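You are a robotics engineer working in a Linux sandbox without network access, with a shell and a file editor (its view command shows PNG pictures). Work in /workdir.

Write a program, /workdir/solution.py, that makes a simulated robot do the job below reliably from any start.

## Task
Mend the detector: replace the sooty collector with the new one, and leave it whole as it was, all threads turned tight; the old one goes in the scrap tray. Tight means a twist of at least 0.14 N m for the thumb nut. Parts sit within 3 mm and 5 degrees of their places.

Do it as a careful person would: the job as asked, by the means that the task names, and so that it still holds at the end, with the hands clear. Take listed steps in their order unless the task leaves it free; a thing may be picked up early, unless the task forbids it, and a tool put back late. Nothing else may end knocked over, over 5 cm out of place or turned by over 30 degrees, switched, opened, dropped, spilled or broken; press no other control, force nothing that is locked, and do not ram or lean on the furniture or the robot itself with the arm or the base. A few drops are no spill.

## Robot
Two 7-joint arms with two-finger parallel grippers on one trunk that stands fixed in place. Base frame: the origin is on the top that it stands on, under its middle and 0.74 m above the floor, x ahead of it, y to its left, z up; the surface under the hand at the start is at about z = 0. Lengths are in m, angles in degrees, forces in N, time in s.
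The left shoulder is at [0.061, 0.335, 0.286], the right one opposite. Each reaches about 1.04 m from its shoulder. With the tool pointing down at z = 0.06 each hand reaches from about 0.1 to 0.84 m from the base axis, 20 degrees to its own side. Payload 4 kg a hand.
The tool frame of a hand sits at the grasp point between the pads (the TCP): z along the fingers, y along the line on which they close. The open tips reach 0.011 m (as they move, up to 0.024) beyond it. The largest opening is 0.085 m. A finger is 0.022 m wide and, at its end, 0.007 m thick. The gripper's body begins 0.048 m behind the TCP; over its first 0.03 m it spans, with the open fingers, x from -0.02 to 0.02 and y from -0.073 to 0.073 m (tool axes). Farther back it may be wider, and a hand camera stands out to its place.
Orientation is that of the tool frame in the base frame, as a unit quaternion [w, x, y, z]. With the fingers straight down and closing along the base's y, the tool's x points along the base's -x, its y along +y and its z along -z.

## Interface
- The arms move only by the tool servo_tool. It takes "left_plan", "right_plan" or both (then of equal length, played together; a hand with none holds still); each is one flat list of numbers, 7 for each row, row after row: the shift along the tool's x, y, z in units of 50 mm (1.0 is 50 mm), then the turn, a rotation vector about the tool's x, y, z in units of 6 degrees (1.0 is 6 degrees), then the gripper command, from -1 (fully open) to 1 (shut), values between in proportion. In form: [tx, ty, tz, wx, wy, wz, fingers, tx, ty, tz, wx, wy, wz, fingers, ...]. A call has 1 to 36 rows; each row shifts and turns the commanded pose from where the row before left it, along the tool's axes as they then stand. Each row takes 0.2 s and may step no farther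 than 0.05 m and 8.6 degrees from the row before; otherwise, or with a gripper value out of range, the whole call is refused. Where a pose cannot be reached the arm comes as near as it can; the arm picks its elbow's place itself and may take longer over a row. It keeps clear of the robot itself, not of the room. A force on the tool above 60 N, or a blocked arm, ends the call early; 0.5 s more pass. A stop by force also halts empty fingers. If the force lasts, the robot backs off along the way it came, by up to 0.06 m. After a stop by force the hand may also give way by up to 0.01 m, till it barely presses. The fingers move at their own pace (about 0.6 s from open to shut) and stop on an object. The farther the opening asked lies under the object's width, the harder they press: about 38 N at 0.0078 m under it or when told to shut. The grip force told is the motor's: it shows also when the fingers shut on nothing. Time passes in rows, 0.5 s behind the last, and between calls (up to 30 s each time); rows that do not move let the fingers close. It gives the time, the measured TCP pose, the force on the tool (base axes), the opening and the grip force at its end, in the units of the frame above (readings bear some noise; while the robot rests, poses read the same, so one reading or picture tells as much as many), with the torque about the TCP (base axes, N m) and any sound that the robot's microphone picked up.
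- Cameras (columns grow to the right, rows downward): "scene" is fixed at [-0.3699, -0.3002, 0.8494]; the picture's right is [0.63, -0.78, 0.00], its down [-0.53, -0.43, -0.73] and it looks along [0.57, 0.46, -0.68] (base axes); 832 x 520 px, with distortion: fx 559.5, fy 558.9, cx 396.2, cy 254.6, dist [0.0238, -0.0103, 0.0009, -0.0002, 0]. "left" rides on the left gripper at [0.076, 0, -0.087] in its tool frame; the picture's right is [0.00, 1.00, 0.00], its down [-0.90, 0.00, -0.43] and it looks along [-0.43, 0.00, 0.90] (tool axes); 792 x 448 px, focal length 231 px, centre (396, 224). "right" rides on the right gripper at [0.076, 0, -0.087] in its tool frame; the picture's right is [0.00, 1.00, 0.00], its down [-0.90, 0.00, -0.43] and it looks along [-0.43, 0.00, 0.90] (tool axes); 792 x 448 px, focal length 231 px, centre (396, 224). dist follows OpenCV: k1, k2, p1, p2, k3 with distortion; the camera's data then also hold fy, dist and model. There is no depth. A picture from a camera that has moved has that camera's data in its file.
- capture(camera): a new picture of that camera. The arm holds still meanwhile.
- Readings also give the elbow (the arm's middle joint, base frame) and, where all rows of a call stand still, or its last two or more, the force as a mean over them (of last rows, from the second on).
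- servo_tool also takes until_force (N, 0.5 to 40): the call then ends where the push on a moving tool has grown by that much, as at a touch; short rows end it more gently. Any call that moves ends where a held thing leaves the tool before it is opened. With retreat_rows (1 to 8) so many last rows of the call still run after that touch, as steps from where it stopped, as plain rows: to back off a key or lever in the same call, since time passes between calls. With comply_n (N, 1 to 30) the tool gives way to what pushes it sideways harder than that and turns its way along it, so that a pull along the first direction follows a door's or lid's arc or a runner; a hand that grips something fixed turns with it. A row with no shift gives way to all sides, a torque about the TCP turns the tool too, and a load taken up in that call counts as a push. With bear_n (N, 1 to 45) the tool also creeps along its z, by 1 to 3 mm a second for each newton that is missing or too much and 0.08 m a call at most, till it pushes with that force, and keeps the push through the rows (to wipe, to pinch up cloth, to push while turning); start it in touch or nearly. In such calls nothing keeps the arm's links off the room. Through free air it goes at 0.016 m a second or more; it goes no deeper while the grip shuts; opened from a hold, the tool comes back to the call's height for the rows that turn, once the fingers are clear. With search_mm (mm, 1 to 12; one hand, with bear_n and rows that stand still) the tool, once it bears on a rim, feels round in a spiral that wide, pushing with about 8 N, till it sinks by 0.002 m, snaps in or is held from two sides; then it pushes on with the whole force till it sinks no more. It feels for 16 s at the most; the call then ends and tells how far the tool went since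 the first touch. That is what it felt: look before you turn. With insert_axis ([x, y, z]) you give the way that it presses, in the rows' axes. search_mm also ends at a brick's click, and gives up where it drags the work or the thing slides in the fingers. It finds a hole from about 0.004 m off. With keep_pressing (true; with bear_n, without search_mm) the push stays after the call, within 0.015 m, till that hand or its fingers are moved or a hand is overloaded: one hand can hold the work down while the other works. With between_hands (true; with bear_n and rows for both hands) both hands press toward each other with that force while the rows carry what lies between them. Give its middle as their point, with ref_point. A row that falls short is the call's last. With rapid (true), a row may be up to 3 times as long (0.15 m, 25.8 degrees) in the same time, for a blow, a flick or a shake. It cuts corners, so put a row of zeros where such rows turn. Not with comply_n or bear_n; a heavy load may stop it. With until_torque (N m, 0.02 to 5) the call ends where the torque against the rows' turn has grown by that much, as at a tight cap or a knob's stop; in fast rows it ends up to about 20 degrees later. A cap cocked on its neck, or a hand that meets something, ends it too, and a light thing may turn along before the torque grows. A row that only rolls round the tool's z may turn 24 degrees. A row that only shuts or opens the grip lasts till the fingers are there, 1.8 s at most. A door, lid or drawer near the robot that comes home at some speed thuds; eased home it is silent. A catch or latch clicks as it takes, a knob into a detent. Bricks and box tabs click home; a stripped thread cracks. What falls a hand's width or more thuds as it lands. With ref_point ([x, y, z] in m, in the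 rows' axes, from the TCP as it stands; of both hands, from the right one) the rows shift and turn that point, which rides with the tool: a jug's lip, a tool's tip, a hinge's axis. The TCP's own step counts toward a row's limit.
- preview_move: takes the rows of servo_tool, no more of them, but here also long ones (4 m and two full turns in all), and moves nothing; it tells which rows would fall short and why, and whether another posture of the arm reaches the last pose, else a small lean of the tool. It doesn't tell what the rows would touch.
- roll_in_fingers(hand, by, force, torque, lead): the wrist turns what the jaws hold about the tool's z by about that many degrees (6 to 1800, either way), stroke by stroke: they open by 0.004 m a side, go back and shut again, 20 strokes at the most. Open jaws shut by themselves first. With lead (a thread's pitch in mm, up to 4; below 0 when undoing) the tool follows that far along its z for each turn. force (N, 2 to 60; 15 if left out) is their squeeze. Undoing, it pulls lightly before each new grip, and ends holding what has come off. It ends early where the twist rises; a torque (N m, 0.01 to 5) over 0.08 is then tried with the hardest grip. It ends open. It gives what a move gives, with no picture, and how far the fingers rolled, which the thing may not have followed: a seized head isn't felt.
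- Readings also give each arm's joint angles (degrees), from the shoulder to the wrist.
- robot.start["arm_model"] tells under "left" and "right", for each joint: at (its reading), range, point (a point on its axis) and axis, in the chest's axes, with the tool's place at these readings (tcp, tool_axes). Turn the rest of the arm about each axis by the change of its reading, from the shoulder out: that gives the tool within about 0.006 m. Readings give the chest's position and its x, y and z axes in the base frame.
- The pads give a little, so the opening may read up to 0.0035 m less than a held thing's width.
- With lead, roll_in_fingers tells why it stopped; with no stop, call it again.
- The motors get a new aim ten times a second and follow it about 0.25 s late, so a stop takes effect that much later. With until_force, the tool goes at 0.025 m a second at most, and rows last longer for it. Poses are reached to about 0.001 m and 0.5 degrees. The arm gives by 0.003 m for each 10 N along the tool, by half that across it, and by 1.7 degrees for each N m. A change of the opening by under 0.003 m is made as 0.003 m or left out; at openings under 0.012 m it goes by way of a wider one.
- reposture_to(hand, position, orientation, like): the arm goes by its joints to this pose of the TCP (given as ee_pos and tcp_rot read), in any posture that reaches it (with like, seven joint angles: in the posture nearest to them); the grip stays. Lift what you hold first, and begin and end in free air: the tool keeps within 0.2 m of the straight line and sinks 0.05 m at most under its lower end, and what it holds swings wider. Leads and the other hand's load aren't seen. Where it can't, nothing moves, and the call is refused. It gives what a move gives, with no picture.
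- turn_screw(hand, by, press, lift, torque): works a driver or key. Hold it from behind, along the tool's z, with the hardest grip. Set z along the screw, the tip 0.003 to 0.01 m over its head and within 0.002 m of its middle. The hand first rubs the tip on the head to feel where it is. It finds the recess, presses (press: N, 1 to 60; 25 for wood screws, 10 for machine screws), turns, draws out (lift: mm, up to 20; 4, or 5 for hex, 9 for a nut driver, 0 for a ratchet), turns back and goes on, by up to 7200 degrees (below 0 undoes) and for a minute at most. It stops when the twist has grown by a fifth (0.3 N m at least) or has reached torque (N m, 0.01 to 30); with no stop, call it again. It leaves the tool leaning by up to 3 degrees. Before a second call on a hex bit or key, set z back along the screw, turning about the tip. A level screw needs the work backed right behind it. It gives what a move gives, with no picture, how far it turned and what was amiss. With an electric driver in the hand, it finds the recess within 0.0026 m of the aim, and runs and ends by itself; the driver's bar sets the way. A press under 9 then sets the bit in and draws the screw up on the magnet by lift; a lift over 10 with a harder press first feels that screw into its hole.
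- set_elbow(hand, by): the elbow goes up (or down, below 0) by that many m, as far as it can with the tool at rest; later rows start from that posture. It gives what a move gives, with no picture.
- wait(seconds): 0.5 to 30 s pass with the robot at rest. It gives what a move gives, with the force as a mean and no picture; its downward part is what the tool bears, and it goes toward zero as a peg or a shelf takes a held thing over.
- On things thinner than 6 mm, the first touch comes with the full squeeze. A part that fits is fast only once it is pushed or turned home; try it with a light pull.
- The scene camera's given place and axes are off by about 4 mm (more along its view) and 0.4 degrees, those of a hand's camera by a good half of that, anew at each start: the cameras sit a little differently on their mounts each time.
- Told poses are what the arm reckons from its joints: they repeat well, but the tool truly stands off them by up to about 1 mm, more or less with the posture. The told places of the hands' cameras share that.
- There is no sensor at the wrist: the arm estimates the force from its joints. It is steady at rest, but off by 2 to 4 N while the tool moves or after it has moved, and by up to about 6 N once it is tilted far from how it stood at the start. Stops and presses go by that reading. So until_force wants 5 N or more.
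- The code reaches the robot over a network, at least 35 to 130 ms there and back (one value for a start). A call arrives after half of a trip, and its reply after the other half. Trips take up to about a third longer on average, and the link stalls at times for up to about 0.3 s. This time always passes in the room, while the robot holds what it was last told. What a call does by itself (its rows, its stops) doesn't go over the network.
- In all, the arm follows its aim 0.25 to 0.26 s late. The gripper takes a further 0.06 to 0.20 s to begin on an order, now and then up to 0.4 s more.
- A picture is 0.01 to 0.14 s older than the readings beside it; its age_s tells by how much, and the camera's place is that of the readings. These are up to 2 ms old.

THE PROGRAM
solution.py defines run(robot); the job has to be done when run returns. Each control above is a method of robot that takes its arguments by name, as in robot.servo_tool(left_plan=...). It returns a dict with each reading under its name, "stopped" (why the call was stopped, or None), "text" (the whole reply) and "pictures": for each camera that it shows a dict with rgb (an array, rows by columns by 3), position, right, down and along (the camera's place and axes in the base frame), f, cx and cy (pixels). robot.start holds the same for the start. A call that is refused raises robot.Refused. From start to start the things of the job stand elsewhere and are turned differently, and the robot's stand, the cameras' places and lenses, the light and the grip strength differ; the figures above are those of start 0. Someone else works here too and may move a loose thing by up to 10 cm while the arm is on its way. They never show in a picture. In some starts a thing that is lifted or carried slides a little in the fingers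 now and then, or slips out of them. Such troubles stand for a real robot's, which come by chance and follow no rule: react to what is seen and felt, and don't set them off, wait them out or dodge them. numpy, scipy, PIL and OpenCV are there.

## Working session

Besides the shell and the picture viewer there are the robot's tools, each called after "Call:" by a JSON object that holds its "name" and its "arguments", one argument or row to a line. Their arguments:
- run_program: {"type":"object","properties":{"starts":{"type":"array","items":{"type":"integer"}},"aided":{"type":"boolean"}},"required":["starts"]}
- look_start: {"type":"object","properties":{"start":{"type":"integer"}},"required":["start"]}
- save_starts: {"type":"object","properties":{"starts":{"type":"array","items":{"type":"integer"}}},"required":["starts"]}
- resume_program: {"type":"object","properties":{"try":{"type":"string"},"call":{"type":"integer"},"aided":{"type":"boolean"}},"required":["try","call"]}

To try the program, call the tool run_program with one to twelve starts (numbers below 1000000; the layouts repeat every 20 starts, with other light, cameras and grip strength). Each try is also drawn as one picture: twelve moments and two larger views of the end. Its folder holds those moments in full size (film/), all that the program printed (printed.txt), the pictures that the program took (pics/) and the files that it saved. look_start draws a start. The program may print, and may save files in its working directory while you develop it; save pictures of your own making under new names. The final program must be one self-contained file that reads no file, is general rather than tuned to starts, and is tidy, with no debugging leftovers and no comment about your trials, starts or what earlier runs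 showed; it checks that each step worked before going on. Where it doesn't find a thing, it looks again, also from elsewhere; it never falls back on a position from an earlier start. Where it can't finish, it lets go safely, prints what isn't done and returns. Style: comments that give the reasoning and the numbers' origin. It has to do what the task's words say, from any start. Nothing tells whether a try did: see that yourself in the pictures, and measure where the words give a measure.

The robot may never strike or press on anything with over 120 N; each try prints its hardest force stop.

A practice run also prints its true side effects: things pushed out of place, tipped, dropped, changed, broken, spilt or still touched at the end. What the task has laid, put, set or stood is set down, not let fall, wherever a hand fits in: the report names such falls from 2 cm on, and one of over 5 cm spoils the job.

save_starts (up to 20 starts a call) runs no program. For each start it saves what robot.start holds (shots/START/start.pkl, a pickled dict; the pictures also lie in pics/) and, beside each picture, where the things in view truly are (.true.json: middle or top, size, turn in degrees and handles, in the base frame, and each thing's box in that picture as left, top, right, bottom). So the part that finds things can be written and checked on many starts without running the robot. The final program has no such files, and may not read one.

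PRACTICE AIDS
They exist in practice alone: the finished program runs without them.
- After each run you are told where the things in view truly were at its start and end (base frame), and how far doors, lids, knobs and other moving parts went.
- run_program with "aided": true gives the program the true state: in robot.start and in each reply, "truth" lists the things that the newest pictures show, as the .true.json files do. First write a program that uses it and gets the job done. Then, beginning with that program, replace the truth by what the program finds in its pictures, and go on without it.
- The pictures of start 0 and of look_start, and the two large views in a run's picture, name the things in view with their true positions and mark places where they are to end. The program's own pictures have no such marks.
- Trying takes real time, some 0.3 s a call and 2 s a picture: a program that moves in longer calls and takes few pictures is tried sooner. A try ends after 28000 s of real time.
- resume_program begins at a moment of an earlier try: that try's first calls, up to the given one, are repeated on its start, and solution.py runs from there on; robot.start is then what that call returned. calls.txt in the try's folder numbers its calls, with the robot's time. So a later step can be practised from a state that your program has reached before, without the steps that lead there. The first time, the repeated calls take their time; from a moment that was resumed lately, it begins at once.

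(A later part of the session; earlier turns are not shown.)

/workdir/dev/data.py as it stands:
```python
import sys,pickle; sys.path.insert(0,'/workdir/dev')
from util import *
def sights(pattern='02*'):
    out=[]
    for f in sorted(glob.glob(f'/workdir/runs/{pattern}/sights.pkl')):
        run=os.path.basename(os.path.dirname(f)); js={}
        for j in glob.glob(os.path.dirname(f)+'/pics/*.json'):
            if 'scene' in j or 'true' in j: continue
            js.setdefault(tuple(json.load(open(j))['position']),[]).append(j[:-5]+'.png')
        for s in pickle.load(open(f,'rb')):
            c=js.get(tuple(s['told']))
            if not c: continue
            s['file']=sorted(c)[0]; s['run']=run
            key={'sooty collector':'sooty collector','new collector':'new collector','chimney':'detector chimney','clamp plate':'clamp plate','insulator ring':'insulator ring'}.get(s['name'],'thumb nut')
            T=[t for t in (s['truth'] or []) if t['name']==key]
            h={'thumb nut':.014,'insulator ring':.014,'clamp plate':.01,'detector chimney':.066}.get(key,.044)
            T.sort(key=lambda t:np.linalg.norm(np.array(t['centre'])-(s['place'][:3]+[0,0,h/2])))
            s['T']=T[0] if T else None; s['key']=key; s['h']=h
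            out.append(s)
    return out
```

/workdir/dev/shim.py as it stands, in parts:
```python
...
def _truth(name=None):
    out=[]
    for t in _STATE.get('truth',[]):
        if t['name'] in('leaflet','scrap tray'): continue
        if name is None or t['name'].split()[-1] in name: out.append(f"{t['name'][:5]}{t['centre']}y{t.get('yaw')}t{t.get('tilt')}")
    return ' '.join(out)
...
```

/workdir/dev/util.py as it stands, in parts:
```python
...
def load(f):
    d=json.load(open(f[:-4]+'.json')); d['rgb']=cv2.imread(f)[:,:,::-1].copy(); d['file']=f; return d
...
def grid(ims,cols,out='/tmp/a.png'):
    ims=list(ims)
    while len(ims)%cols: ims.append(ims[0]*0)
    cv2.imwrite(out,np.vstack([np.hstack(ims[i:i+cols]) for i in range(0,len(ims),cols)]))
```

```bash
cd /workdir && ls runs/021_start2 && cat runs/021_start2/printed.txt | head -40 && cut -c1-220 runs/021_start2/log.txt | tail -60; cut -c1-160 runs/021_start2/calls.txt | awk '{print $2,$3,$4}' | sort | uniq -c | sort -rn | head
```

```text
calls.txt
film
film.png
log.txt
looks.pkl
pics
printed.txt
sights.pkl
solution.py
True
[0.1509, 0.3631, 0.695] [-16.0, 12.7, 40.4, 84.9, -8.2, 85.4, -123.7]
found no clear way to the clamp plate
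357 t=231    preview right hand would fall short: row 1, 2, 3, 4, 5, 6, 7 (row 1: the arm would meet the other  arm; short by 0.063 m and 0.0 degrees; another posture of the arm reaches the last pose)
358 t=231    preview right hand would fall short: row 1, 2, 3, 4, 5, 6, 7, 8, 9 (row 1: the arm would meet the  other arm; short by 0.072 m and 0.0 degrees; another posture of the arm reaches the last p
359 t=231    preview right hand would fall short: row 1, 2, 3 (row 1: the arm would meet the other arm; short b y 0.063 m and 0.0 degrees; another posture of the arm reaches the last pose)
360 t=231    preview right hand would fall short: row 1, 2, 3, 4, 5 (row 1: the arm would meet the other arm; s hort by 0.072 m and 0.0 degrees; another posture of the arm reaches the last pose)
361 t=231    preview right hand would fall short: row 1, 2, 3, 4, 5, 6, 7 (row 1: the arm would meet the other  arm; short by 0.063 m and 0.0 degrees; another posture of the arm reaches the last pose)
362 t=231    preview right hand would fall short: row 1, 2, 3, 4, 5, 6, 7, 8, 9 (row 1: the arm would meet the  other arm; short by 0.072 m and 0.0 degrees; another posture of the arm reaches the last p
363 t=231    preview right hand would fall short: row 1, 2, 3, 4 (row 1: the arm would meet the other arm; shor t by 0.063 m and 0.0 degrees; another posture of the arm reaches the last pose)
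364 t=231    preview right hand would fall short: row 1, 2, 3, 4, 5 (row 1: the arm would meet the other arm; s hort by 0.072 m and 0.0 degrees; another posture of the arm reaches the last pose)
365 t=231    preview right hand would fall short: row 1, 2, 3, 4, 5, 6, 7, 8 (row 1: the arm would meet the oth er arm; short by 0.063 m and 0.0 degrees; another posture of the arm reaches the last pose
366 t=231    preview right hand would fall short: row 1, 2, 3, 4, 5, 6, 7, 8, 9, 10 (row 1: the arm would meet  the other arm; short by 0.072 m and 0.0 degrees; another posture of the arm reaches the la
367 t=231    preview right hand would fall short: row 1, 2, 3, 4 (row 1: the arm would meet the other arm; shor t by 0.063 m and 0.0 degrees; another posture of the arm reaches the last pose)
368 t=231    preview right hand would fall short: row 1, 2, 3, 4, 5 (row 1: the arm would meet the other arm; s hort by 0.072 m and 0.0 degrees; another posture of the arm reaches the last pose)
369 t=231    preview right hand would fall short: row 1, 2, 3, 4, 5, 6, 7, 8 (row 1: the arm would meet the oth er arm; short by 0.063 m and 0.0 degrees; another posture of the arm reaches the last pose
370 t=231    preview right hand would fall short: row 1, 2, 3, 4, 5, 6, 7, 8, 9, 10 (row 1: the arm would meet  the other arm; short by 0.072 m and 0.0 degrees; another posture of the arm reaches the la
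371 t=231    preview right hand would fall short: row 1, 2, 3, 4 (row 1: the arm would meet the other arm; shor t by 0.063 m and 0.0 degrees; another posture of the arm reaches the last pose)
372 t=231    preview right hand would fall short: row 1, 2, 3, 4, 5, 6 (row 1: the arm would meet the other arm ; short by 0.072 m and 0.0 degrees; another posture of the arm reaches the last pose)
373 t=231    preview right hand would fall short: row 1, 2, 3, 4, 5, 6, 7 (row 1: the arm would meet the other  arm; short by 0.063 m and 0.0 degrees; another posture of the arm reaches the last pose)
374 t=231    preview right hand would fall short: row 1, 2, 3, 4, 5, 6, 7, 8, 9, 10 (row 1: the arm would meet  the other arm; short by 0.072 m and 0.0 degrees; another posture of the arm reaches the la
375 t=231    preview right hand would fall short: row 1, 2, 3, 4, 5, 6 (row 1: the arm would meet the other arm ; short by 0.058 m and 0.0 degrees; another posture of the arm reaches the last pose)
376 t=231    preview right hand would fall short: row 1, 2, 3, 4, 5, 6 (row 1: the arm would meet the other arm ; short by 0.072 m and 0.0 degrees; another posture of the arm reaches the last pose)
377 t=231    preview right hand would fall short: row 1, 2, 3, 4 (row 1: the arm would meet the other arm; shor t by 0.063 m and 0.0 degrees; another posture of the arm reaches the last pose)
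378 t=231    preview right hand would fall short: row 1, 2, 3, 4, 5, 6, 7 (row 1: the arm would meet the other  arm; short by 0.072 m and 0.0 degrees; another posture of the arm reaches the last pose)
379 t=231    preview right hand would fall short: row 1, 2, 3, 4, 5, 6, 7, 8 (row 1: the arm would meet the oth er arm; short by 0.063 m and 0.0 degrees; another posture of the arm reaches the last pose
380 t=231    preview right hand would fall short: row 1, 2, 3, 4, 5, 6, 7, 8, 9, 10, 11, 12 (row 1: the arm wou ld meet the other arm; short by 0.072 m and 0.0 degrees; another posture of the arm reache
381 t=231    preview right hand would fall short: row 1, 2, 3, 4, 5 (row 1: the arm would meet the other arm; s hort by 0.058 m and 0.0 degrees; another posture of the arm reaches the last pose)
382 t=231    preview right hand would fall short: row 1, 2, 3, 4, 5, 6 (row 1: the arm would meet the other arm ; short by 0.072 m and 0.0 degrees; another posture of the arm reaches the last pose)
383 t=231    preview right hand would fall short: row 1, 2, 3, 4, 5, 6 (row 1: the arm would meet the other arm ; short by 0.058 m and 0.0 degrees; another posture of the arm reaches the last pose)
384 t=231    preview right hand would fall short: row 1, 2, 3, 4, 5, 6, 7 (row 1: the arm would meet the other  arm; short by 0.072 m and 0.0 degrees; another posture of the arm reaches the last pose)
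385 t=231    preview right hand would fall short: row 1, 2, 3, 4 (row 1: the arm would meet the other arm; shor t by 0.063 m and 0.0 degrees; another posture of the arm reaches the last pose)
386 t=231    preview right hand would fall short: row 1, 2, 3, 4, 5, 6 (row 1: the arm would meet the other arm ; short by 0.072 m and 0.0 degrees; another posture of the arm reaches the last pose)
387 t=231    preview right hand would fall short: row 1, 2, 3, 4, 5, 6, 7, 8 (row 1: the arm would meet the oth er arm; short by 0.063 m and 0.0 degrees; another posture of the arm reaches the last pose
388 t=231    preview right hand would fall short: row 1, 2, 3, 4, 5, 6, 7, 8, 9, 10, 11, 12, 13, 14 (row 1: the  arm would meet the other arm; short by 0.072 m and 0.0 degrees; another posture of the ar
389 t=231    preview right hand would fall short: row 1, 2, 3, 4, 5, 6, 7 (row 1: the arm would meet the other  arm; short by 0.058 m and 0.0 degrees; another posture of the arm reaches the last pose)
390 t=231    preview right hand would fall short: row 1, 2, 3, 4, 5, 6, 7 (row 1: the arm would meet the other  arm; short by 0.072 m and 0.0 degrees; another posture of the arm reaches the last pose)
391 t=231    preview right hand would fall short: row 1, 2, 3, 4, 5, 6, 7 (row 1: the arm would meet the other  arm; short by 0.063 m and 0.0 degrees; another posture of the arm reaches the last pose)
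392 t=231    preview right hand would fall short: row 1, 2, 3, 4, 5, 6, 7, 8, 9, 10, 11, 12, 13, 14 (row 1: the  arm would meet the other arm; short by 0.072 m and 0.0 degrees; another posture of the ar
393 t=231    preview right hand would fall short: row 1, 2, 3, 4, 5, 6, 7 (row 1: the arm would meet the other  arm; short by 0.058 m and 0.0 degrees; another posture of the arm reaches the last pose)
394 t=231    preview right hand would fall short: row 1, 2, 3, 4, 5, 6, 7, 8 (row 1: the arm would meet the oth er arm; short by 0.072 m and 0.0 degrees; another posture of the arm reaches the last pose
395 t=231    preview right hand would fall short: row 1, 2, 3 (row 1: the arm would meet the other arm; short b y 0.063 m and 0.0 degrees; another posture of the arm reaches the last pose)
396 t=231    preview right hand would fall short: row 1, 2, 3, 4, 5 (row 1: the arm would meet the other arm; s hort by 0.072 m and 0.0 degrees; another posture of the arm reaches the last pose)
397 t=231    preview right hand would fall short: row 1, 2, 3, 4, 5, 6, 7 (row 1: the arm would meet the other  arm; short by 0.063 m and 0.0 degrees; another posture of the arm reaches the last pose)
398 t=231    preview right hand would fall short: row 1, 2, 3, 4, 5, 6, 7, 8, 9 (row 1: the arm would meet the  other arm; short by 0.072 m and 0.0 degrees; another posture of the arm reaches the last p
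399 t=231    preview right hand would fall short: row 1, 2, 3, 4, 5, 6, 7, 8 (row 1: the arm would meet the oth er arm; short by 0.058 m and 0.0 degrees; another posture of the arm reaches the last pose
400 t=231    preview right hand would fall short: row 1, 2, 3, 4, 5, 6, 7, 8, 9, 10, 11 (row 1: the arm would m eet the other arm; short by 0.072 m and 0.0 degrees; another posture of the arm reaches th
401 t=231    preview right hand would fall short: row 1, 2, 3, 4, 5 (row 1: the arm would meet the other arm; s hort by 0.063 m and 0.0 degrees; another posture of the arm reaches the last pose)
402 t=231    preview right hand would fall short: row 1, 2, 3, 4, 5, 6, 7, 8, 9, 10, 11, 12, 13 (row 1: the arm  would meet the other arm; short by 0.072 m and 0.0 degrees; another posture of the arm re
403 t=231    preview right hand would fall short: row 1, 2, 3, 4, 5, 6, 7, 8, 9, 10, 11, 12 (row 1: the arm wou ld meet the other arm; short by 0.058 m and 0.0 degrees; another posture of the arm reache
404 t=231    preview right hand would fall short: row 1, 2, 3, 4, 5, 6, 7, 8, 9, 10, 11, 12 (row 1: the arm wou ld meet the other arm; short by 0.072 m and 0.0 degrees; another posture of the arm reache
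405 t=231    preview right hand would fall short: row 1, 2, 3, 4, 5, 6, 7 (row 1: the arm would meet the other  arm; short by 0.058 m and 0.0 degrees; another posture of the arm reaches the last pose)
406 t=231    preview right hand would fall short: row 1, 2, 3, 4, 5, 6, 7, 8, 9, 10, 11, 12, 13 (row 1: the arm  would meet the other arm; short by 0.072 m and 0.0 degrees; another posture of the arm re
407 t=231    preview right hand would fall short: row 1, 2, 3, 4, 5 (row 1: the arm would meet the other arm; s hort by 0.058 m and 0.0 degrees; another posture of the arm reaches the last pose)
408 t=231    preview right hand would fall short: row 1, 2, 3, 4, 5, 6 (row 1: the arm would meet the other arm ; short by 0.072 m and 0.0 degrees; another posture of the arm reaches the last pose)
409 t=231    preview right hand would fall short: row 1, 2, 3, 4, 5, 6, 7, 8 (row 1: the arm would meet the oth er arm; short by 0.063 m and 0.0 degrees; another posture of the arm reaches the last pose
410 t=231    preview right hand would fall short: row 1, 2, 3, 4, 5, 6, 7, 8, 9, 10, 11, 12, 13, 14, 15, 16 (ro w 1: the arm would meet the other arm; short by 0.072 m and 0.0 degrees; another posture o
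411 t=231    preview right hand would fall short: row 1, 2, 3, 4, 5, 6, 7, 8 (row 1: the arm would meet the oth er arm; short by 0.058 m and 0.0 degrees; another posture of the arm reaches the last pose
412 t=231    preview right hand would fall short: row 1, 2, 3, 4, 5, 6, 7, 8, 9, 10, 11, 12, 13, 14, 15 (row 1:  the arm would meet the other arm; short by 0.072 m and 0.0 degrees; another posture of th
413 t=231    preview right hand would fall short: row 1, 2, 3, 4 (row 1: the arm would meet the other arm; shor t by 0.058 m and 0.0 degrees; another posture of the arm reaches the last pose)
414 t=231    preview right hand would fall short: row 1, 2, 3, 4, 5 (row 1: the arm would meet the other arm; s hort by 0.072 m and 0.0 degrees; another posture of the arm reaches the last pose)
415    reply ['right hand out of reach, approached as far as the arm can: row 1 (row 1: the arm would meet the other arm; short by 0.037 m and 0.0 degrees)']
END T new c[0.182, -0.018, 0.022]y170.0t0 detec[0.138, 0.135, 0.083]y-90.0t0 clamp[0.138, 0.135, 0.085]y-90.0t0 thumb[0.183, 0.31, 0.007]y15.0t0 thumb[0.276, -0.102, 0.007]y155.0t180 sooty[0.138, 0.135, 0.07]y-90.0t0
      2 250.8 s preview_move
      2 250.6 s preview_move
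      2 250.5 s preview_move
      2 250.3 s preview_move
      2 250.2 s preview_move
      2 250.1 s preview_move
      2 249.9 s preview_move
      2 249.8 s preview_move
      2 249.7 s preview_move
      2 249.5 s preview_move
```

```bash
cd /workdir && for s in 2 9 13 4 7 15 3; do echo "=== $s"; grep -v preview runs/021_start$s/log.txt | cut -c1-200 | tail -14;  grep preview runs/021_start$s/log.txt | sed -e 's/.*(row [0-9]*: //' | cut -c1-45 | sed -e 's/short by.*//' | sort | uniq -c | sort -rn | head -4; done
```

```text
=== 2
23 t=26 candidate new collector 2.39 [0.1850 -0.0180 0.0000 0.0000]
29 t=34 sight first thumb nut 1.00 1.00 [0.1396 0.0855 0.0900 90.2]
33 t=38 sight first thumb nut 1.00 1.00 [0.1393 0.0857 0.0900 90.2]
49 t=115 off 2304.00
      T thumb[0.138, 0.185, 0.097]y-90.0t0 thumb[0.139, 0.087, 0.111]y40.0t0
52 t=119 drop first thumb nut [0.2262 -0.1067 0.0929 75.2]
53    reply ['heard: thud']
60 t=128 sight second thumb nut 1.00 1.00 [0.1396 0.1857 0.0900 90.2]
64 t=132 sight second thumb nut 1.00 0.97 [0.1395 0.1855 0.0900 90.2]
80 t=216 off 2304.00
      T thumb[0.139, 0.186, 0.111]y40.0t1 thumb[0.276, -0.102, 0.007]y155.0t180
87 t=223 drop second thumb nut [0.1822 0.2981 0.0480 30.1]
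415    reply ['right hand out of reach, approached as far as the arm can: row 1 (row 1: the arm would meet the other arm; short by 0.037 m and 0.0 degrees)']
END T new c[0.182, -0.018, 0.022]y170.0t0 detec[0.138, 0.135, 0.083]y-90.0t0 clamp[0.138, 0.135, 0.085]y-90.0t0 thumb[0.183, 0.31, 0.007]y15.0t0 thumb[0.276, -0.102, 0.007]y155.0t180 sooty[0.138, 0.13
     95 the arm would meet the other arm; s hort by 0
     48 the arm would meet the other arm; shor t by 0
     44 the arm would meet the other arm ; 
     39 the arm would meet the other arm; short b y 0
=== 9
175 t=342 candidate new collector 0.26 [0.3350 0.1065 0.0000 0.0000]
175 t=342 candidate new collector 0.17 [0.3305 0.0615 0.0000 0.0000]
175 t=342 candidate new collector 0.16 [0.3395 -0.0195 0.0000 0.0000]
179 t=346 candidate new collector 0.72 [0.1430 0.0120 0.0000 0.0000]
183 t=350 sight new collector 0.93 0.76 [0.1426 0.0118 0.0000 0.0000]
187 t=353 sight new collector 1.00 0.78 [0.1429 0.0117 0.0000 0.0000]
191 t=358 sight new collector 0.94 0.95 [0.1433 0.0115 0.0000 0.0000]
191 t=358 two views new collector [0.1426 0.0119 0.0009 0.0000] [0.1423 0.0115 0.0390 -29.5 0.2800]
      T new c[0.145, 0.011, 0.022]y163.0t0
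198 t=370 drop new collector [0.1808 0.2953 0.0721 -239.7]
199    reply ['right hand out of reach, approached as far as the arm can: row 3 (row 3: the arm would meet the other arm; short by 0.005 m and 0.0 degrees)']
201    reply ['right hand out of reach, approached as far as the arm can: row 1 (row 1: the arm would meet the other arm; short by 0.019 m and 0.0 degrees)']
523    reply ['right hand out of reach, approached as far as the arm can: row 1 (row 1: the arm would meet the other arm; short by 0.038 m and 0.0 degrees)']
END T insul[0.138, 0.135, 0.049]y-92.0t0 new c[0.176, 0.308, 0.022]y-61.0t0 insul[0.25, 0.062, 0.007]y-125.0t0 detec[0.332, -0.04, 0.033]y-91.0t0 clamp[0.265, 0.194, 0.005]y-57.0t0 thumb[0.229, -0.103
     88 the arm would meet the other arm; s hort by 0
     50 the arm would meet the other arm; shor t by 0
     46 the arm would meet the other arm; short b y 0
     40 the arm would meet the other arm ; 
=== 13
116 t=267 drop chimney [0.2609 -0.0228 0.1014 89.4]
117    reply ['heard: thud']
124 t=276 sight insulator ring 0.55 0.60 [0.1360 0.0862 0.0591 89.5]
128 t=281 sight insulator ring 0.51 0.47 [0.1360 0.0860 0.0590 89.5]
132 t=288 drop insulator ring [0.2583 0.1392 0.0940 134.5]
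140 t=297 sight sooty collector 0.50 0.32 [0.1466 0.0952 0.0480 89.5]
144 t=302 sight sooty collector 0.17 0.50 [0.1359 0.0855 0.0480 89.5]
148 t=308 drop sooty collector [0.3199 -0.0874 0.0588 44.2]
155 t=321 sight new collector 1.00 0.96 [0.0834 0.1998 -0.0000 0.0000]
159 t=325 sight new collector 1.00 0.96 [0.0832 0.1997 -0.0001 0.0000]
159 t=325 two views new collector [0.0831 0.1998 -0.0003 0.0000] [0.0834 0.2002 0.0392 -210.3 0.2512]
      T new c[0.084, 0.199, 0.022]y22.0t0
563    reply ['right hand out of reach, approached as far as the arm can: row 5 (row 5: the arm would meet the other arm; short by 0.034 m and 0.0 degrees)']
END T insul[0.138, 0.085, 0.049]y-90.0t0 new c[0.085, 0.2, 0.022]y20.0t0 detec[0.211, -0.052, 0.034]y-74.0t65 clamp[0.261, 0.208, 0.005]y-90.0t0 thumb[0.3, 0.099, 0.007]y-143.0t180 thumb[0.257, -0.135
     88 the arm would meet the other arm; short b y 0
     76 the arm would meet the other arm; 
     41 the arm would meet the other arm; shor t by 0
     33 the arm would meet the other arm; s hort by 0
=== 4
84 t=224 off 2304.00
      T thumb[0.138, 0.186, 0.111]y22.0t0 thumb[0.35, 0.283, 0.011]y43.0t90
87 t=230 drop second thumb nut [0.2893 0.2769 0.0614 165.0]
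95 t=240 sight clamp plate 0.94 0.99 [0.1381 0.1361 0.0800 90.3]
99 t=244 sight clamp plate 0.81 0.99 [0.1379 0.1357 0.0800 90.2]
103 t=251 drop clamp plate [0.2699 0.0574 0.0451 75.0]
111 t=260 sight chimney 0.89 0.49 [0.1378 0.1373 0.0500 90.0]
115 t=265 sight chimney 0.99 0.88 [0.1375 0.1358 0.0494 90.0]
119 t=272 drop chimney [0.1961 0.3020 0.0894 75.0]
120    reply ['right hand out of reach, approached as far as the arm can: row 3 (row 3: the arm would meet the other arm; short by 0.004 m and 0.0 degrees)', 'heard: thud']
122    reply ['right hand out of reach, approached as far as the arm can: row 1 (row 1: the arm would meet the other arm; short by 0.02 m and 0.0 degrees)']
127 t=280 sight insulator ring 0.53 0.55 [0.1375 0.1371 0.0591 90.0]
131 t=285 sight insulator ring 0.50 0.35 [0.1370 0.1372 0.0590 90.0]
END T insul[0.138, 0.135, 0.049]y-90.0t0 new c[0.281, 0.146, 0.022]y-114.0t0 insul[0.139, 0.136, 0.093]y-88.0t12 detec[0.187, 0.306, 0.033]y-90.0t0 clamp[0.273, 0.069, 0.005]y-91.0t0 thumb[0.326, 0.28
      1 joint 4 at its end (1 is at the shoulder); s 
      1 joint 4 at its end (1 is at the sho ulder); s
=== 7
49 t=117 off 2304.00
      T thumb[0.138, 0.185, 0.097]y-90.0t0 thumb[0.139, 0.087, 0.11]y22.0t1
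52 t=125 drop first thumb nut [0.2366 0.2675 0.0558 179.7]
60 t=136 sight second thumb nut 1.00 0.99 [0.1389 0.1862 0.0900 89.7]
64 t=141 sight second thumb nut 1.00 0.94 [0.1390 0.1860 0.0900 89.7]
80 t=226 off 2304.00
      T thumb[0.138, 0.187, 0.11]y33.0t1 thumb[0.227, 0.268, 0.007]y157.0t0
83 t=230 drop second thumb nut [0.1678 -0.0466 0.1007 89.4]
91 t=241 sight clamp plate 1.00 0.99 [0.1387 0.1357 0.0799 89.8]
95 t=246 sight clamp plate 0.86 0.93 [0.1390 0.1346 0.0793 89.8]
99 t=254 drop clamp plate [0.2284 -0.0959 0.1066 44.9]
107 t=264 sight chimney 0.42 0.55 [0.1389 0.1363 0.0500 89.7]
111 t=268 sight chimney 0.56 0.72 [0.1385 0.1359 0.0498 89.7]
END T new c[0.017, 0.235, 0.022]y-124.0t0 detec[0.138, 0.135, 0.083]y-94.0t0 clamp[0.221, -0.11, 0.005]y-102.0t0 thumb[0.176, -0.078, 0.007]y-37.0t180 thumb[0.227, 0.268, 0.007]y157.0t0 sooty[0.138, 0
      2 the arm would meet the other arm; sh ort by 0
      2 the arm would meet the other arm; 
      1 the arm would meet the other arm; short  by 0
      1 the arm would meet the other arm; shor t by 0
=== 15
117 t=268 drop second thumb nut [0.1164 0.0117 0.0842 165.1]
125 t=279 sight clamp plate 0.93 1.00 [0.0380 0.1334 0.0800 90.3]
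129 t=284 sight clamp plate 0.80 1.00 [0.0375 0.1328 0.0795 90.3]
133 t=291 drop clamp plate [0.1658 0.1637 0.0791 120.0]
141 t=300 sight chimney 0.99 0.73 [0.0376 0.1336 0.0500 90.2]
145 t=305 sight chimney 0.94 0.83 [0.0379 0.1330 0.0499 90.2]
149 t=313 drop chimney [0.2041 0.2977 0.0681 75.2]
152    reply ['right hand out of reach, approached as far as the arm can: row 1 (row 1: the arm would meet the other arm; short by 0.009 m and 0.0 degrees)']
157 t=323 sight insulator ring 0.65 0.62 [0.0374 0.1335 0.0591 90.2]
161 t=327 sight insulator ring 0.75 0.58 [0.0374 0.1337 0.0590 90.2]
165 t=335 drop insulator ring [0.1986 -0.0649 0.0782 120.2]
173 t=345 sight sooty collector 0.49 0.34 [0.0532 0.1327 0.0480 90.2]
177 t=349 sight sooty collector 0.21 0.59 [0.0375 0.1328 0.0480 90.2]
END T insul[0.038, 0.135, 0.049]y-91.0t0 new c[0.162, 0.089, 0.022]y103.0t0 insul[0.203, -0.07, 0.007]y-43.0t0 detec[0.154, 0.366, 0.021]y134.0t103 clamp[0.174, 0.159, 0.005]y-61.0t0 thumb[0.104, 0.01
=== 3
Traceback (most recent call last):
  File "solution.py", line 1247, in run
    try: _run(_Robot(robot))
         ~~~~^^^^^^^^^^^^^^^
  File "solution.py", line 1177, in run
    for nut in job.nuts: job.unscrew(nut); job.carry(nut,drop)
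                         ~~~~~~~~~~~^^^^^
  File "solution.py", line 1057, in unscrew
    self.grip(nut)
    ~~~~~~~~~^^^^^
  File "solution.py", line 855, in grip
    raise Slipped
<run_path>.Slipped
END T new c[0.258, -0.018, 0.022]y24.0t0 detec[0.138, 0.135, 0.083]y-90.0t0 clamp[0.138, 0.135, 0.085]y-90.0t0 thumb[0.059, 0.215, 0.007]y61.0t180 thumb[0.196, 0.295, 0.007]y42.0t0 sooty[0.138, 0.135,
```

View /workdir/runs/021_start2/film.png

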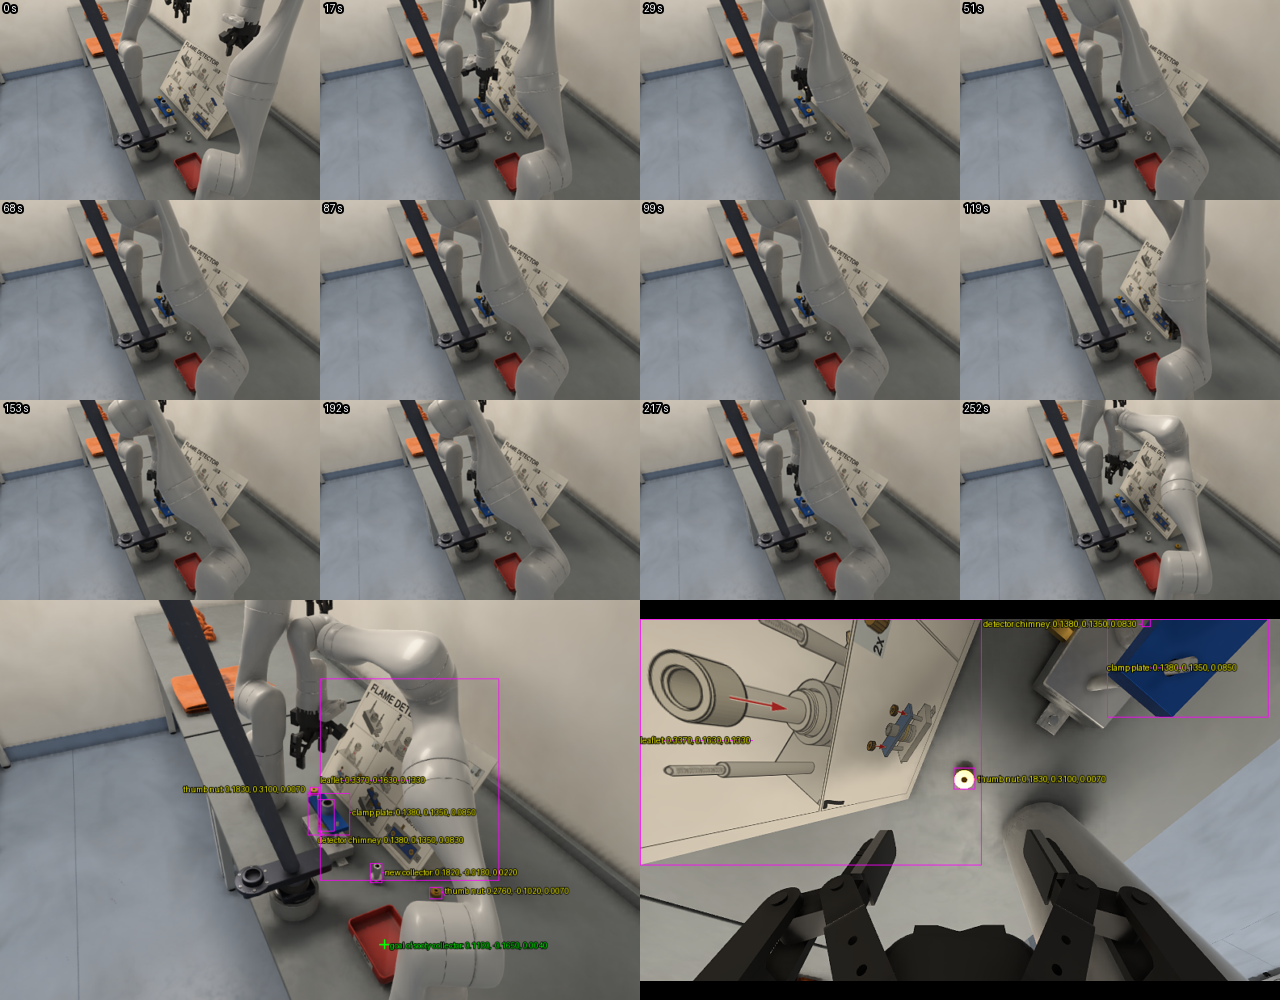

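```bash
cd /workdir && grep -v preview runs/021_start3/log.txt | cut -c1-230 | head -24; echo; grep -v preview runs/021_start9/log.txt | cut -c1-200 | sed -n 1,30p; sed -n 60,90p runs/021_start3/calls.txt | cut -c1-150
```

```text
23 t=28 candidate new collector 2.84 [0.2585 -0.0180 0.0000 0.0000]
29 t=35 sight first thumb nut 1.00 1.00 [0.1392 0.0854 0.0900 89.7]
33 t=39 sight first thumb nut 1.00 1.00 [0.1391 0.0854 0.0900 89.7]
49 t=115 off 2304.00
      T thumb[0.138, 0.185, 0.097]y-90.0t0 thumb[0.139, 0.085, 0.11]y36.0t1
52 t=120 drop first thumb nut [0.2018 0.3020 0.1065 44.5]
53    reply ['heard: thud']
60 t=128 sight second thumb nut 1.00 1.00 [0.1392 0.1851 0.0900 89.7]
64 t=132 sight second thumb nut 1.00 1.00 [0.1389 0.1853 0.0900 89.7]
77    reply ['heard: thud']
Traceback (most recent call last):
  File "solution.py", line 1247, in run
    try: _run(_Robot(robot))
         ~~~~^^^^^^^^^^^^^^^
  File "solution.py", line 1177, in run
    for nut in job.nuts: job.unscrew(nut); job.carry(nut,drop)
                         ~~~~~~~~~~~^^^^^
  File "solution.py", line 1057, in unscrew
    self.grip(nut)
    ~~~~~~~~~^^^^^
  File "solution.py", line 855, in grip
    raise Slipped
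<run_path>.Slipped
END T new c[0.258, -0.018, 0.022]y24.0t0 detec[0.138, 0.135, 0.083]y-90.0t0 clamp[0.138, 0.135, 0.085]y-90.0t0 thumb[0.059, 0.215, 0.007]y61.0t180 thumb[0.196, 0.295, 0.007]y42.0t0 sooty[0.138, 0.135, 0.07]y-90.0t0

23 t=27 candidate new collector 2.81 [0.1430 0.0120 0.0000 0.0000]
29 t=35 sight first thumb nut 1.00 1.00 [0.1361 0.0856 0.0900 90.2]
33 t=39 sight first thumb nut 1.00 1.00 [0.1359 0.0855 0.0900 90.2]
49 t=116 off 2304.00
      T thumb[0.138, 0.185, 0.097]y-90.0t0 thumb[0.138, 0.084, 0.109]y30.0t0
52    reply ['heard: thud', 'stopped in row 9 (right hand): the held thing left the tool; the commanded pose is now the measured one']
57 t=126 sight first thumb nut 0.32 0.26 [0.1233 0.0850 0.0960 90.2]
57 t=126 candidate first thumb nut 0.99 [0.2135 -0.0630 0.0000 0.0000]
61 t=131 sight first thumb nut 0.99 0.98 [0.2139 -0.0628 -0.0000 0.0000]
65 t=134 sight first thumb nut 1.00 0.99 [0.2140 -0.0628 -0.0000 0.0000]
69 t=138 sight first thumb nut 1.00 0.97 [0.2140 -0.0631 -0.0000 0.0000]
69 t=138 two views first thumb nut [0.2141 -0.0626 0.0005 -0.0000] [0.2145 -0.0625 0.0259 -104.8 -0.0908]
      T thumb[0.138, 0.185, 0.097]y-90.0t0 thumb[0.216, -0.063, 0.007]y59.0t0
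73 t=144 drop first thumb nut [0.2340 -0.0258 0.0760 30.0]
81 t=155 sight second thumb nut 1.00 0.98 [0.1360 0.1854 0.0900 90.2]
85 t=159 sight second thumb nut 1.00 0.88 [0.1359 0.1853 0.0900 90.2]
101 t=242 off 2304.00
      T thumb[0.138, 0.186, 0.112]y24.0t0 thumb[0.241, -0.027, 0.009]y113.0t40
104 t=248 drop second thumb nut [0.2350 -0.0925 0.0429 75.2]
112 t=259 sight clamp plate 0.98 0.99 [0.1362 0.1346 0.0798 90.1]
116 t=263 sight clamp plate 0.86 0.98 [0.1362 0.1336 0.0790 90.1]
120 t=270 drop clamp plate [0.2600 0.1896 0.0541 119.7]
128 t=280 sight chimney 0.91 0.73 [0.1356 0.1359 0.0500 90.2]
132 t=284 sight chimney 0.94 0.86 [0.1359 0.1353 0.0497 90.2]
136 t=292 drop chimney [0.3228 -0.0378 0.0715 120.1]
144 t=301 sight insulator ring 0.68 0.59 [0.1354 0.1357 0.0590 90.2]
148 t=306 sight insulator ring 0.68 0.51 [0.1355 0.1356 0.0590 90.2]
152 t=313 drop insulator ring [0.2560 0.0646 0.0765 75.5]
160 t=322 sight sooty collector 0.45 0.25 [0.1454 0.1223 0.0480 90.2]
164 t=326 sight sooty collector 0.22 0.46 [0.1359 0.1349 0.0481 90.2]
60 128.1 s capture
61 129.2 s servo_tool
62 131.3 s servo_tool
63 132.4 s wait
64 132.5 s capture
65 133.5 s servo_tool
66 140.1 s servo_tool
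67 146.1 s servo_tool
68 152.2 s servo_tool
69 158.6 s servo_tool
70 165.0 s servo_tool
71 171.1 s servo_tool
72 177.3 s servo_tool
73 183.7 s servo_tool
74 189.9 s servo_tool
75 196.5 s servo_tool
76 202.5 s servo_tool
77 208.7 s servo_tool
78 209.7 s servo_tool
79 210.8 s servo_tool
80 212.0 s servo_tool
81 213.2 s servo_tool
```

```bash
cd /workdir && grep -l "left the tool" runs/*/log.txt runs/*/printed.txt 2>/dev/null; grep -h "slipped" runs/*/printed.txt | sort | uniq -c; ls runs | awk -F_ '{print $1}' | uniq -c | tr '\n' ' '; grep -v preview runs/020_start6/log.txt | cut -c1-220 | sed -n 1,40p
```

```text
runs/019_start0/log.txt
runs/020_start6/log.txt
runs/021_start9/log.txt
runs/012_start0/printed.txt
      1 The chimney slipped; looking for it.
      2 The first thumb nut slipped; looking for it.
      5 The insulator ring slipped; looking for it.
      1 002       1 003       2 004       1 005       1 006       1 007       1 008       1 009       1 010       1 011       1 012       1 013       1 014       1 015      12 016       4 017       4 018       4 019       8 020       8 021 0 t=0 STEP finding the parts
      T 
20 t=23 candidate new collector 3.46 [0.0935 -0.0300 0.0000 0.0000]
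20 t=23 STEP taking off the first nut
      T new c[0.091, -0.031, 0.022]y-75.0t0 detec[0.138, 0.135, 0.083]y-90.0t0 clamp[0.138, 0.135, 0.085]y-90.0t0 thumb[0.138, 0.185, 0.097]y-90.0t0 thumb[0.138, 0.085, 0.097]y-90.0t0 sooty[0.138, 0.135, 0.07]y-90.0t0
26 t=30 sight first thumb nut 0.88 0.89 [0.1397 0.0851 0.0900 89.8]
30 t=34 sight first thumb nut 0.75 0.69 [0.1395 0.0853 0.0900 89.8]
50 t=115 off 2304.00
      T thumb[0.138, 0.185, 0.097]y-90.0t0 thumb[0.138, 0.084, 0.112]y9.0t0
53    reply ['heard: thud', 'stopped in row 10 (right hand): the held thing left the tool; the commanded pose is now the measured one']
58 t=126 sight first thumb nut 0.33 0.30 [0.1270 0.0846 0.0960 89.8]
58 t=126 candidate first thumb nut 0.99 [0.0380 0.1515 0.0000 0.0000]
62 t=130 sight first thumb nut 0.89 0.79 [0.0366 0.1515 -0.0000 0.0000]
66 t=136 sight first thumb nut 0.09 0.09 [0.0512 0.1639 -0.0000 0.0000]
66 t=136 candidate first thumb nut 1.00 [0.0545 0.2430 0.0000 0.0000]
END T new c[0.091, -0.031, 0.022]y-75.0t0 detec[0.138, 0.135, 0.083]y-90.0t0 clamp[0.138, 0.135, 0.085]y-90.0t0 thumb[0.138, 0.185, 0.097]y-90.0t0 thumb[0.053, 0.243, 0.007]y-41.0t0
```

```bash
cd /workdir && cat >> dev/data.py <<'EOF'
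def looks(pattern='021*'):
    out=[]
    for f in sorted(glob.glob(f'/workdir/runs/{pattern}/looks.pkl')):
        run=os.path.basename(os.path.dirname(f)); js={}
        for j in glob.glob(os.path.dirname(f)+'/pics/*.json'):
            if 'scene' in j or 'true' in j: continue
            js.setdefault(tuple(json.load(open(j))['position']),[]).append(j[:-5]+'.png')
        for s in pickle.load(open(f,'rb')):
            c=js.get(tuple(s['told']))
            if not c: continue
            c=sorted(c,key=lambda f:abs(int(os.path.basename(f).split('_')[0])-s['n'])); s['file']=c[0]; s['run']=run; out.append(s)
    return out
EOF
cat > /tmp/t.py <<'EOF'
import sys; sys.path.insert(0,'/workdir/dev')
from data import *
ims=[]
for s in looks():
    for t in s['truth'] or []:
        if t['name'] in('leaflet','scrap tray'): continue
        tl=t.get('tilt') or 0
        odd = tl>8 and not (tl>170 and t['name'] in ('thumb nut','clamp plate','insulator ring'))
        d=np.linalg.norm(np.array(t['centre'])-s['told'])
        if odd and d<0.32:
            print(s['run'],os.path.basename(s['file']),t['name'],t['centre'],t['yaw'],tl,round(d,2),t.get('box'),t.get('size'))
            im=cv2.imread(s['file']); p=load(s['file']); q=np.array([p['right'],p['down'],p['along']])@(np.array(t['centre'])-p['position']); u,v=q[:2]/q[2]*p['f']+[p['cx'],p['cy']]
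            if 0<u<792 and 0<v<448:
                c=cv2.getRectSubPix(im,(130,130),(float(u),float(v))); c=cv2.resize(c,None,fx=2,fy=2,interpolation=cv2.INTER_CUBIC); cv2.putText(c,s['run'][9:]+' '+os.path.basename(s['file'])[:3],(3,14),0,0.5,(0,255,255),1); ims.append(c)
print(len(ims)); grid(ims[:24],6)
EOF
python /tmp/t.py | tail -40; grep -v preview runs/020_start0/log.txt | grep -A1 -E "in hand chimney|set down chimney" | cut -c1-200
```

```text
021_start15 282_right.png detector chimney [0.154, 0.366, 0.021] 134.0 103 0.3 None [0.044, 0.044, 0.066]
021_start4 086_right.png thumb nut [0.35, 0.283, 0.011] 43.0 90 0.32 None [0.022, 0.022, 0.014]
021_start4 090_right.png thumb nut [0.35, 0.283, 0.011] 43.0 90 0.28 None [0.022, 0.022, 0.014]
021_start4 129_right.png thumb nut [0.35, 0.283, 0.011] 43.0 90 0.29 None [0.022, 0.022, 0.014]
021_start4 142_right.png thumb nut [0.35, 0.283, 0.011] 43.0 90 0.31 None [0.022, 0.022, 0.014]
021_start4 146_right.png thumb nut [0.35, 0.283, 0.011] 43.0 90 0.28 None [0.022, 0.022, 0.014]
021_start4 159_right.png thumb nut [0.35, 0.283, 0.011] 43.0 90 0.29 None [0.022, 0.022, 0.014]
021_start4 164_right.png thumb nut [0.35, 0.283, 0.011] 43.0 90 0.26 None [0.022, 0.022, 0.014]
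021_start4 171_right.png insulator ring [0.139, 0.136, 0.093] -88.0 12 0.25 None [0.03, 0.029, 0.014]
021_start4 175_right.png insulator ring [0.139, 0.136, 0.093] -88.0 12 0.27 None [0.03, 0.029, 0.014]
021_start4 184_right.png insulator ring [0.139, 0.136, 0.093] -88.0 12 0.24 None [0.03, 0.029, 0.014]
021_start4 188_right.png insulator ring [0.139, 0.136, 0.093] -88.0 12 0.17 None [0.03, 0.029, 0.014]
021_start4 192_right.png insulator ring [0.139, 0.136, 0.093] -88.0 12 0.13 None [0.03, 0.029, 0.014]
021_start4 196_right.png insulator ring [0.139, 0.136, 0.093] -88.0 12 0.18 None [0.03, 0.029, 0.014]
021_start4 196_right.png thumb nut [0.35, 0.283, 0.011] 43.0 90 0.27 None [0.022, 0.022, 0.014]
021_start4 201_right.png thumb nut [0.35, 0.283, 0.011] 43.0 90 0.27 None [0.022, 0.022, 0.014]
021_start4 205_right.png insulator ring [0.139, 0.136, 0.093] -88.0 12 0.28 None [0.03, 0.029, 0.014]
021_start4 205_right.png thumb nut [0.35, 0.283, 0.011] 43.0 90 0.26 None [0.022, 0.022, 0.014]
021_start4 209_right.png insulator ring [0.139, 0.136, 0.093] -88.0 12 0.28 None [0.03, 0.029, 0.014]
021_start4 209_right.png thumb nut [0.35, 0.283, 0.011] 43.0 90 0.23 None [0.022, 0.022, 0.014]
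021_start4 214_right.png insulator ring [0.139, 0.136, 0.093] -88.0 12 0.28 None [0.03, 0.029, 0.014]
021_start4 218_right.png insulator ring [0.139, 0.136, 0.093] -88.0 12 0.22 None [0.03, 0.029, 0.014]
021_start4 218_right.png thumb nut [0.35, 0.283, 0.011] 43.0 90 0.26 None [0.022, 0.022, 0.014]
021_start4 222_right.png thumb nut [0.35, 0.283, 0.011] 43.0 90 0.24 None [0.022, 0.022, 0.014]
021_start4 226_right.png thumb nut [0.35, 0.283, 0.011] 43.0 90 0.24 None [0.022, 0.022, 0.014]
021_start4 230_right.png thumb nut [0.35, 0.283, 0.011] 43.0 90 0.29 None [0.022, 0.022, 0.014]
021_start4 237_right.png insulator ring [0.139, 0.136, 0.093] -88.0 12 0.16 None [0.03, 0.029, 0.014]
021_start4 237_right.png thumb nut [0.35, 0.283, 0.011] 43.0 90 0.3 None [0.022, 0.022, 0.014]
021_start4 241_right.png insulator ring [0.139, 0.136, 0.093] -88.0 12 0.16 None [0.03, 0.029, 0.014]
021_start4 241_right.png thumb nut [0.35, 0.283, 0.011] 43.0 90 0.3 None [0.022, 0.022, 0.014]
021_start9 105_right.png thumb nut [0.241, -0.027, 0.009] 113.0 40 0.31 None [0.022, 0.022, 0.014]
021_start9 110_right.png thumb nut [0.241, -0.027, 0.009] 113.0 40 0.27 None [0.022, 0.022, 0.014]
021_start9 149_right.png thumb nut [0.241, -0.027, 0.009] 113.0 40 0.32 None [0.022, 0.022, 0.014]
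021_start9 183_right.png thumb nut [0.241, -0.027, 0.009] 113.0 40 0.32 None [0.022, 0.022, 0.014]
021_start9 201_right.png thumb nut [0.241, -0.027, 0.009] 113.0 40 0.3 None [0.022, 0.022, 0.014]
021_start9 212_right.png thumb nut [0.241, -0.027, 0.009] 113.0 40 0.24 None [0.022, 0.022, 0.014]
021_start9 221_right.png thumb nut [0.241, -0.027, 0.009] 113.0 40 0.27 None [0.022, 0.022, 0.014]
021_start9 225_right.png thumb nut [0.241, -0.027, 0.009] 113.0 40 0.25 None [0.022, 0.022, 0.014]
021_start9 229_right.png thumb nut [0.241, -0.027, 0.009] 113.0 40 0.22 None [0.022, 0.022, 0.014]
34
123 t=282 in hand chimney None
      T detec[0.034, 0.139, 0.058]y-105.0t0
125 t=284 set down chimney True [0.0344 0.1398 0.0137 119.5]
      T detec[0.034, 0.14, 0.033]y-105.0t0
```

View /tmp/a.png

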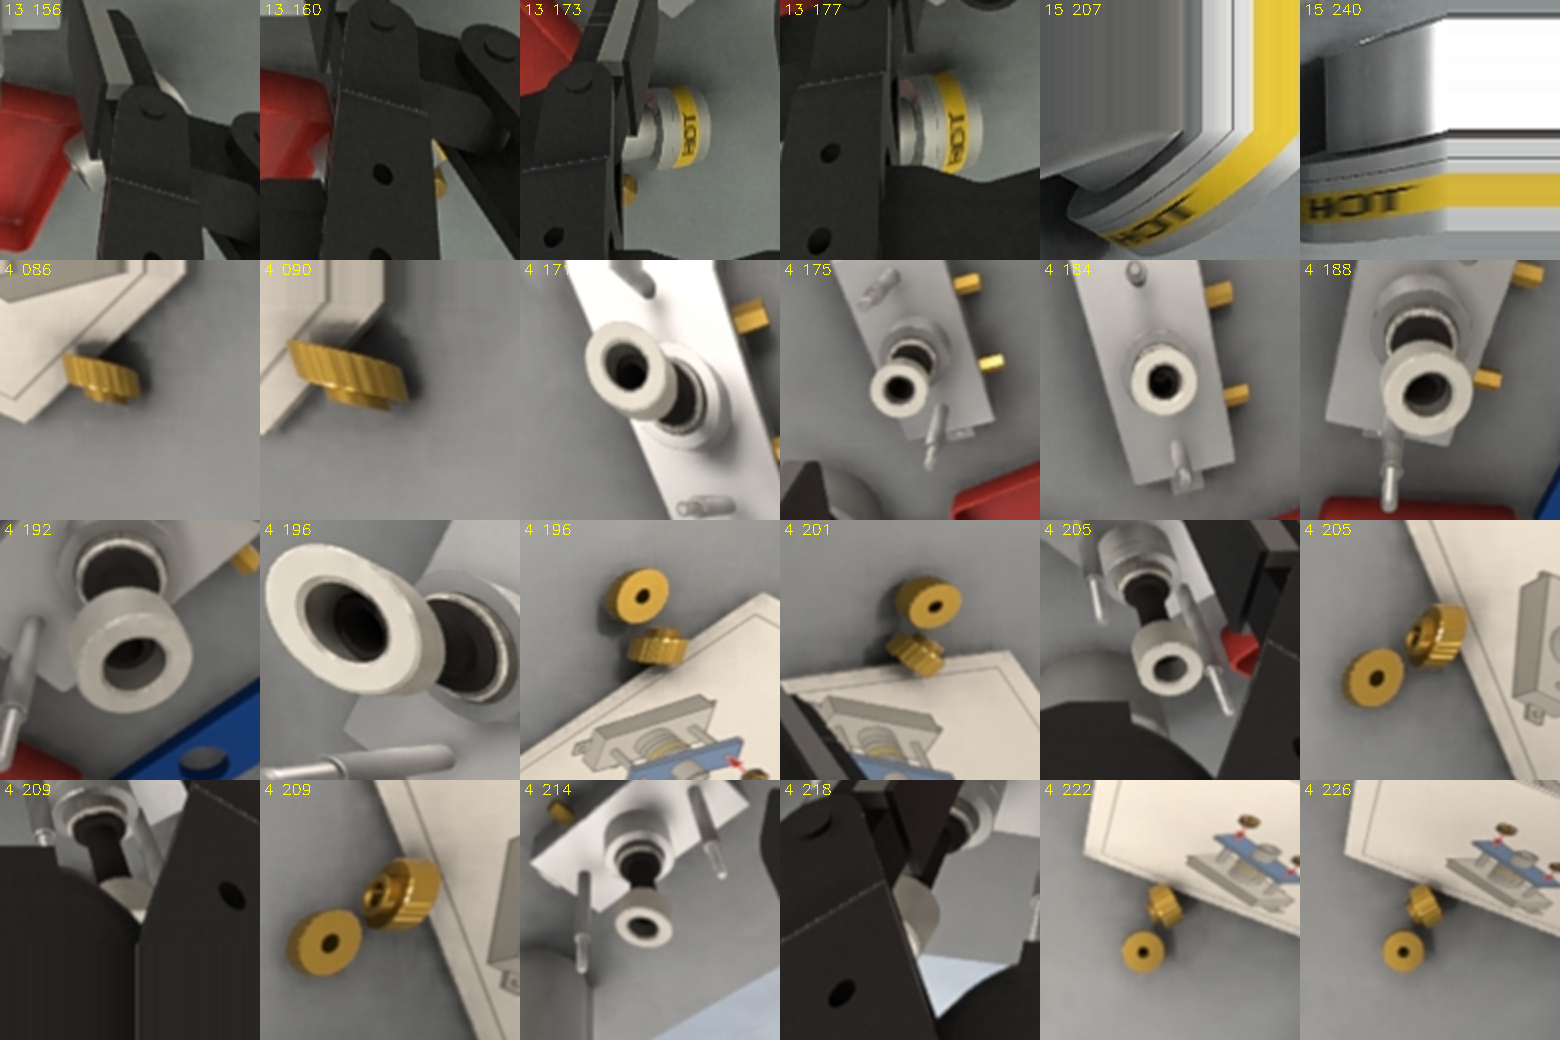

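```bash
cd /workdir && cp -r src src_old && cat > /tmp/t.py <<'EOF'
import sys; sys.path.insert(0,'/workdir/dev')
from data import *
ims=[]; L=[]
for s in looks():
    for t in s['truth'] or []:
        tl=t.get('tilt') or 0
        d=np.linalg.norm(np.array(t['centre'])-s['told'])
        if t['centre'][2]<0.04 and ((t['name']=='thumb nut' and tl>8) or (tl>8 and t['name']!='clamp plate')) and t['name'] not in('leaflet','scrap tray'):
            p=load(s['file']); q=np.array([p['right'],p['down'],p['along']])@(np.array(t['centre'])-p['position']); u,v=q[:2]/q[2]*p['f']+[p['cx'],p['cy']]
            if 30<u<760 and 30<v<270: L.append((d,t['name'],tl,s,u,v,q[2]))
L.sort(key=lambda e:e[0]); cnt={}
for d,name,tl,s,u,v,z in L:
    k=(name,round(tl/20),s['run']); cnt[k]=cnt.get(k,0)+1
    if cnt[k]>2: continue
    im=cv2.imread(s['file']); w=int((0.045 if 'nut' in name else 0.1)*231/z); c=cv2.getRectSubPix(im,(w,w),(float(u),float(v))); c=cv2.resize(c,(250,250),interpolation=cv2.INTER_CUBIC); cv2.putText(c,f"{s['run'][9:]} {os.path.basename(s['file'])[:3]} t{tl} {d:.2f}",(3,14),0,0.5,(0,255,255),1); ims.append(c)
print(len(ims)); grid(ims[:24],6)
EOF
python /tmp/t.py
```

```text
Traceback (most recent call last):
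  File "/tmp/t.py", line 7, in <module>
    d=np.linalg.norm(np.array(t['centre'])-s['told'])
                              ~^^^^^^^^^^
KeyError: 'centre'
```

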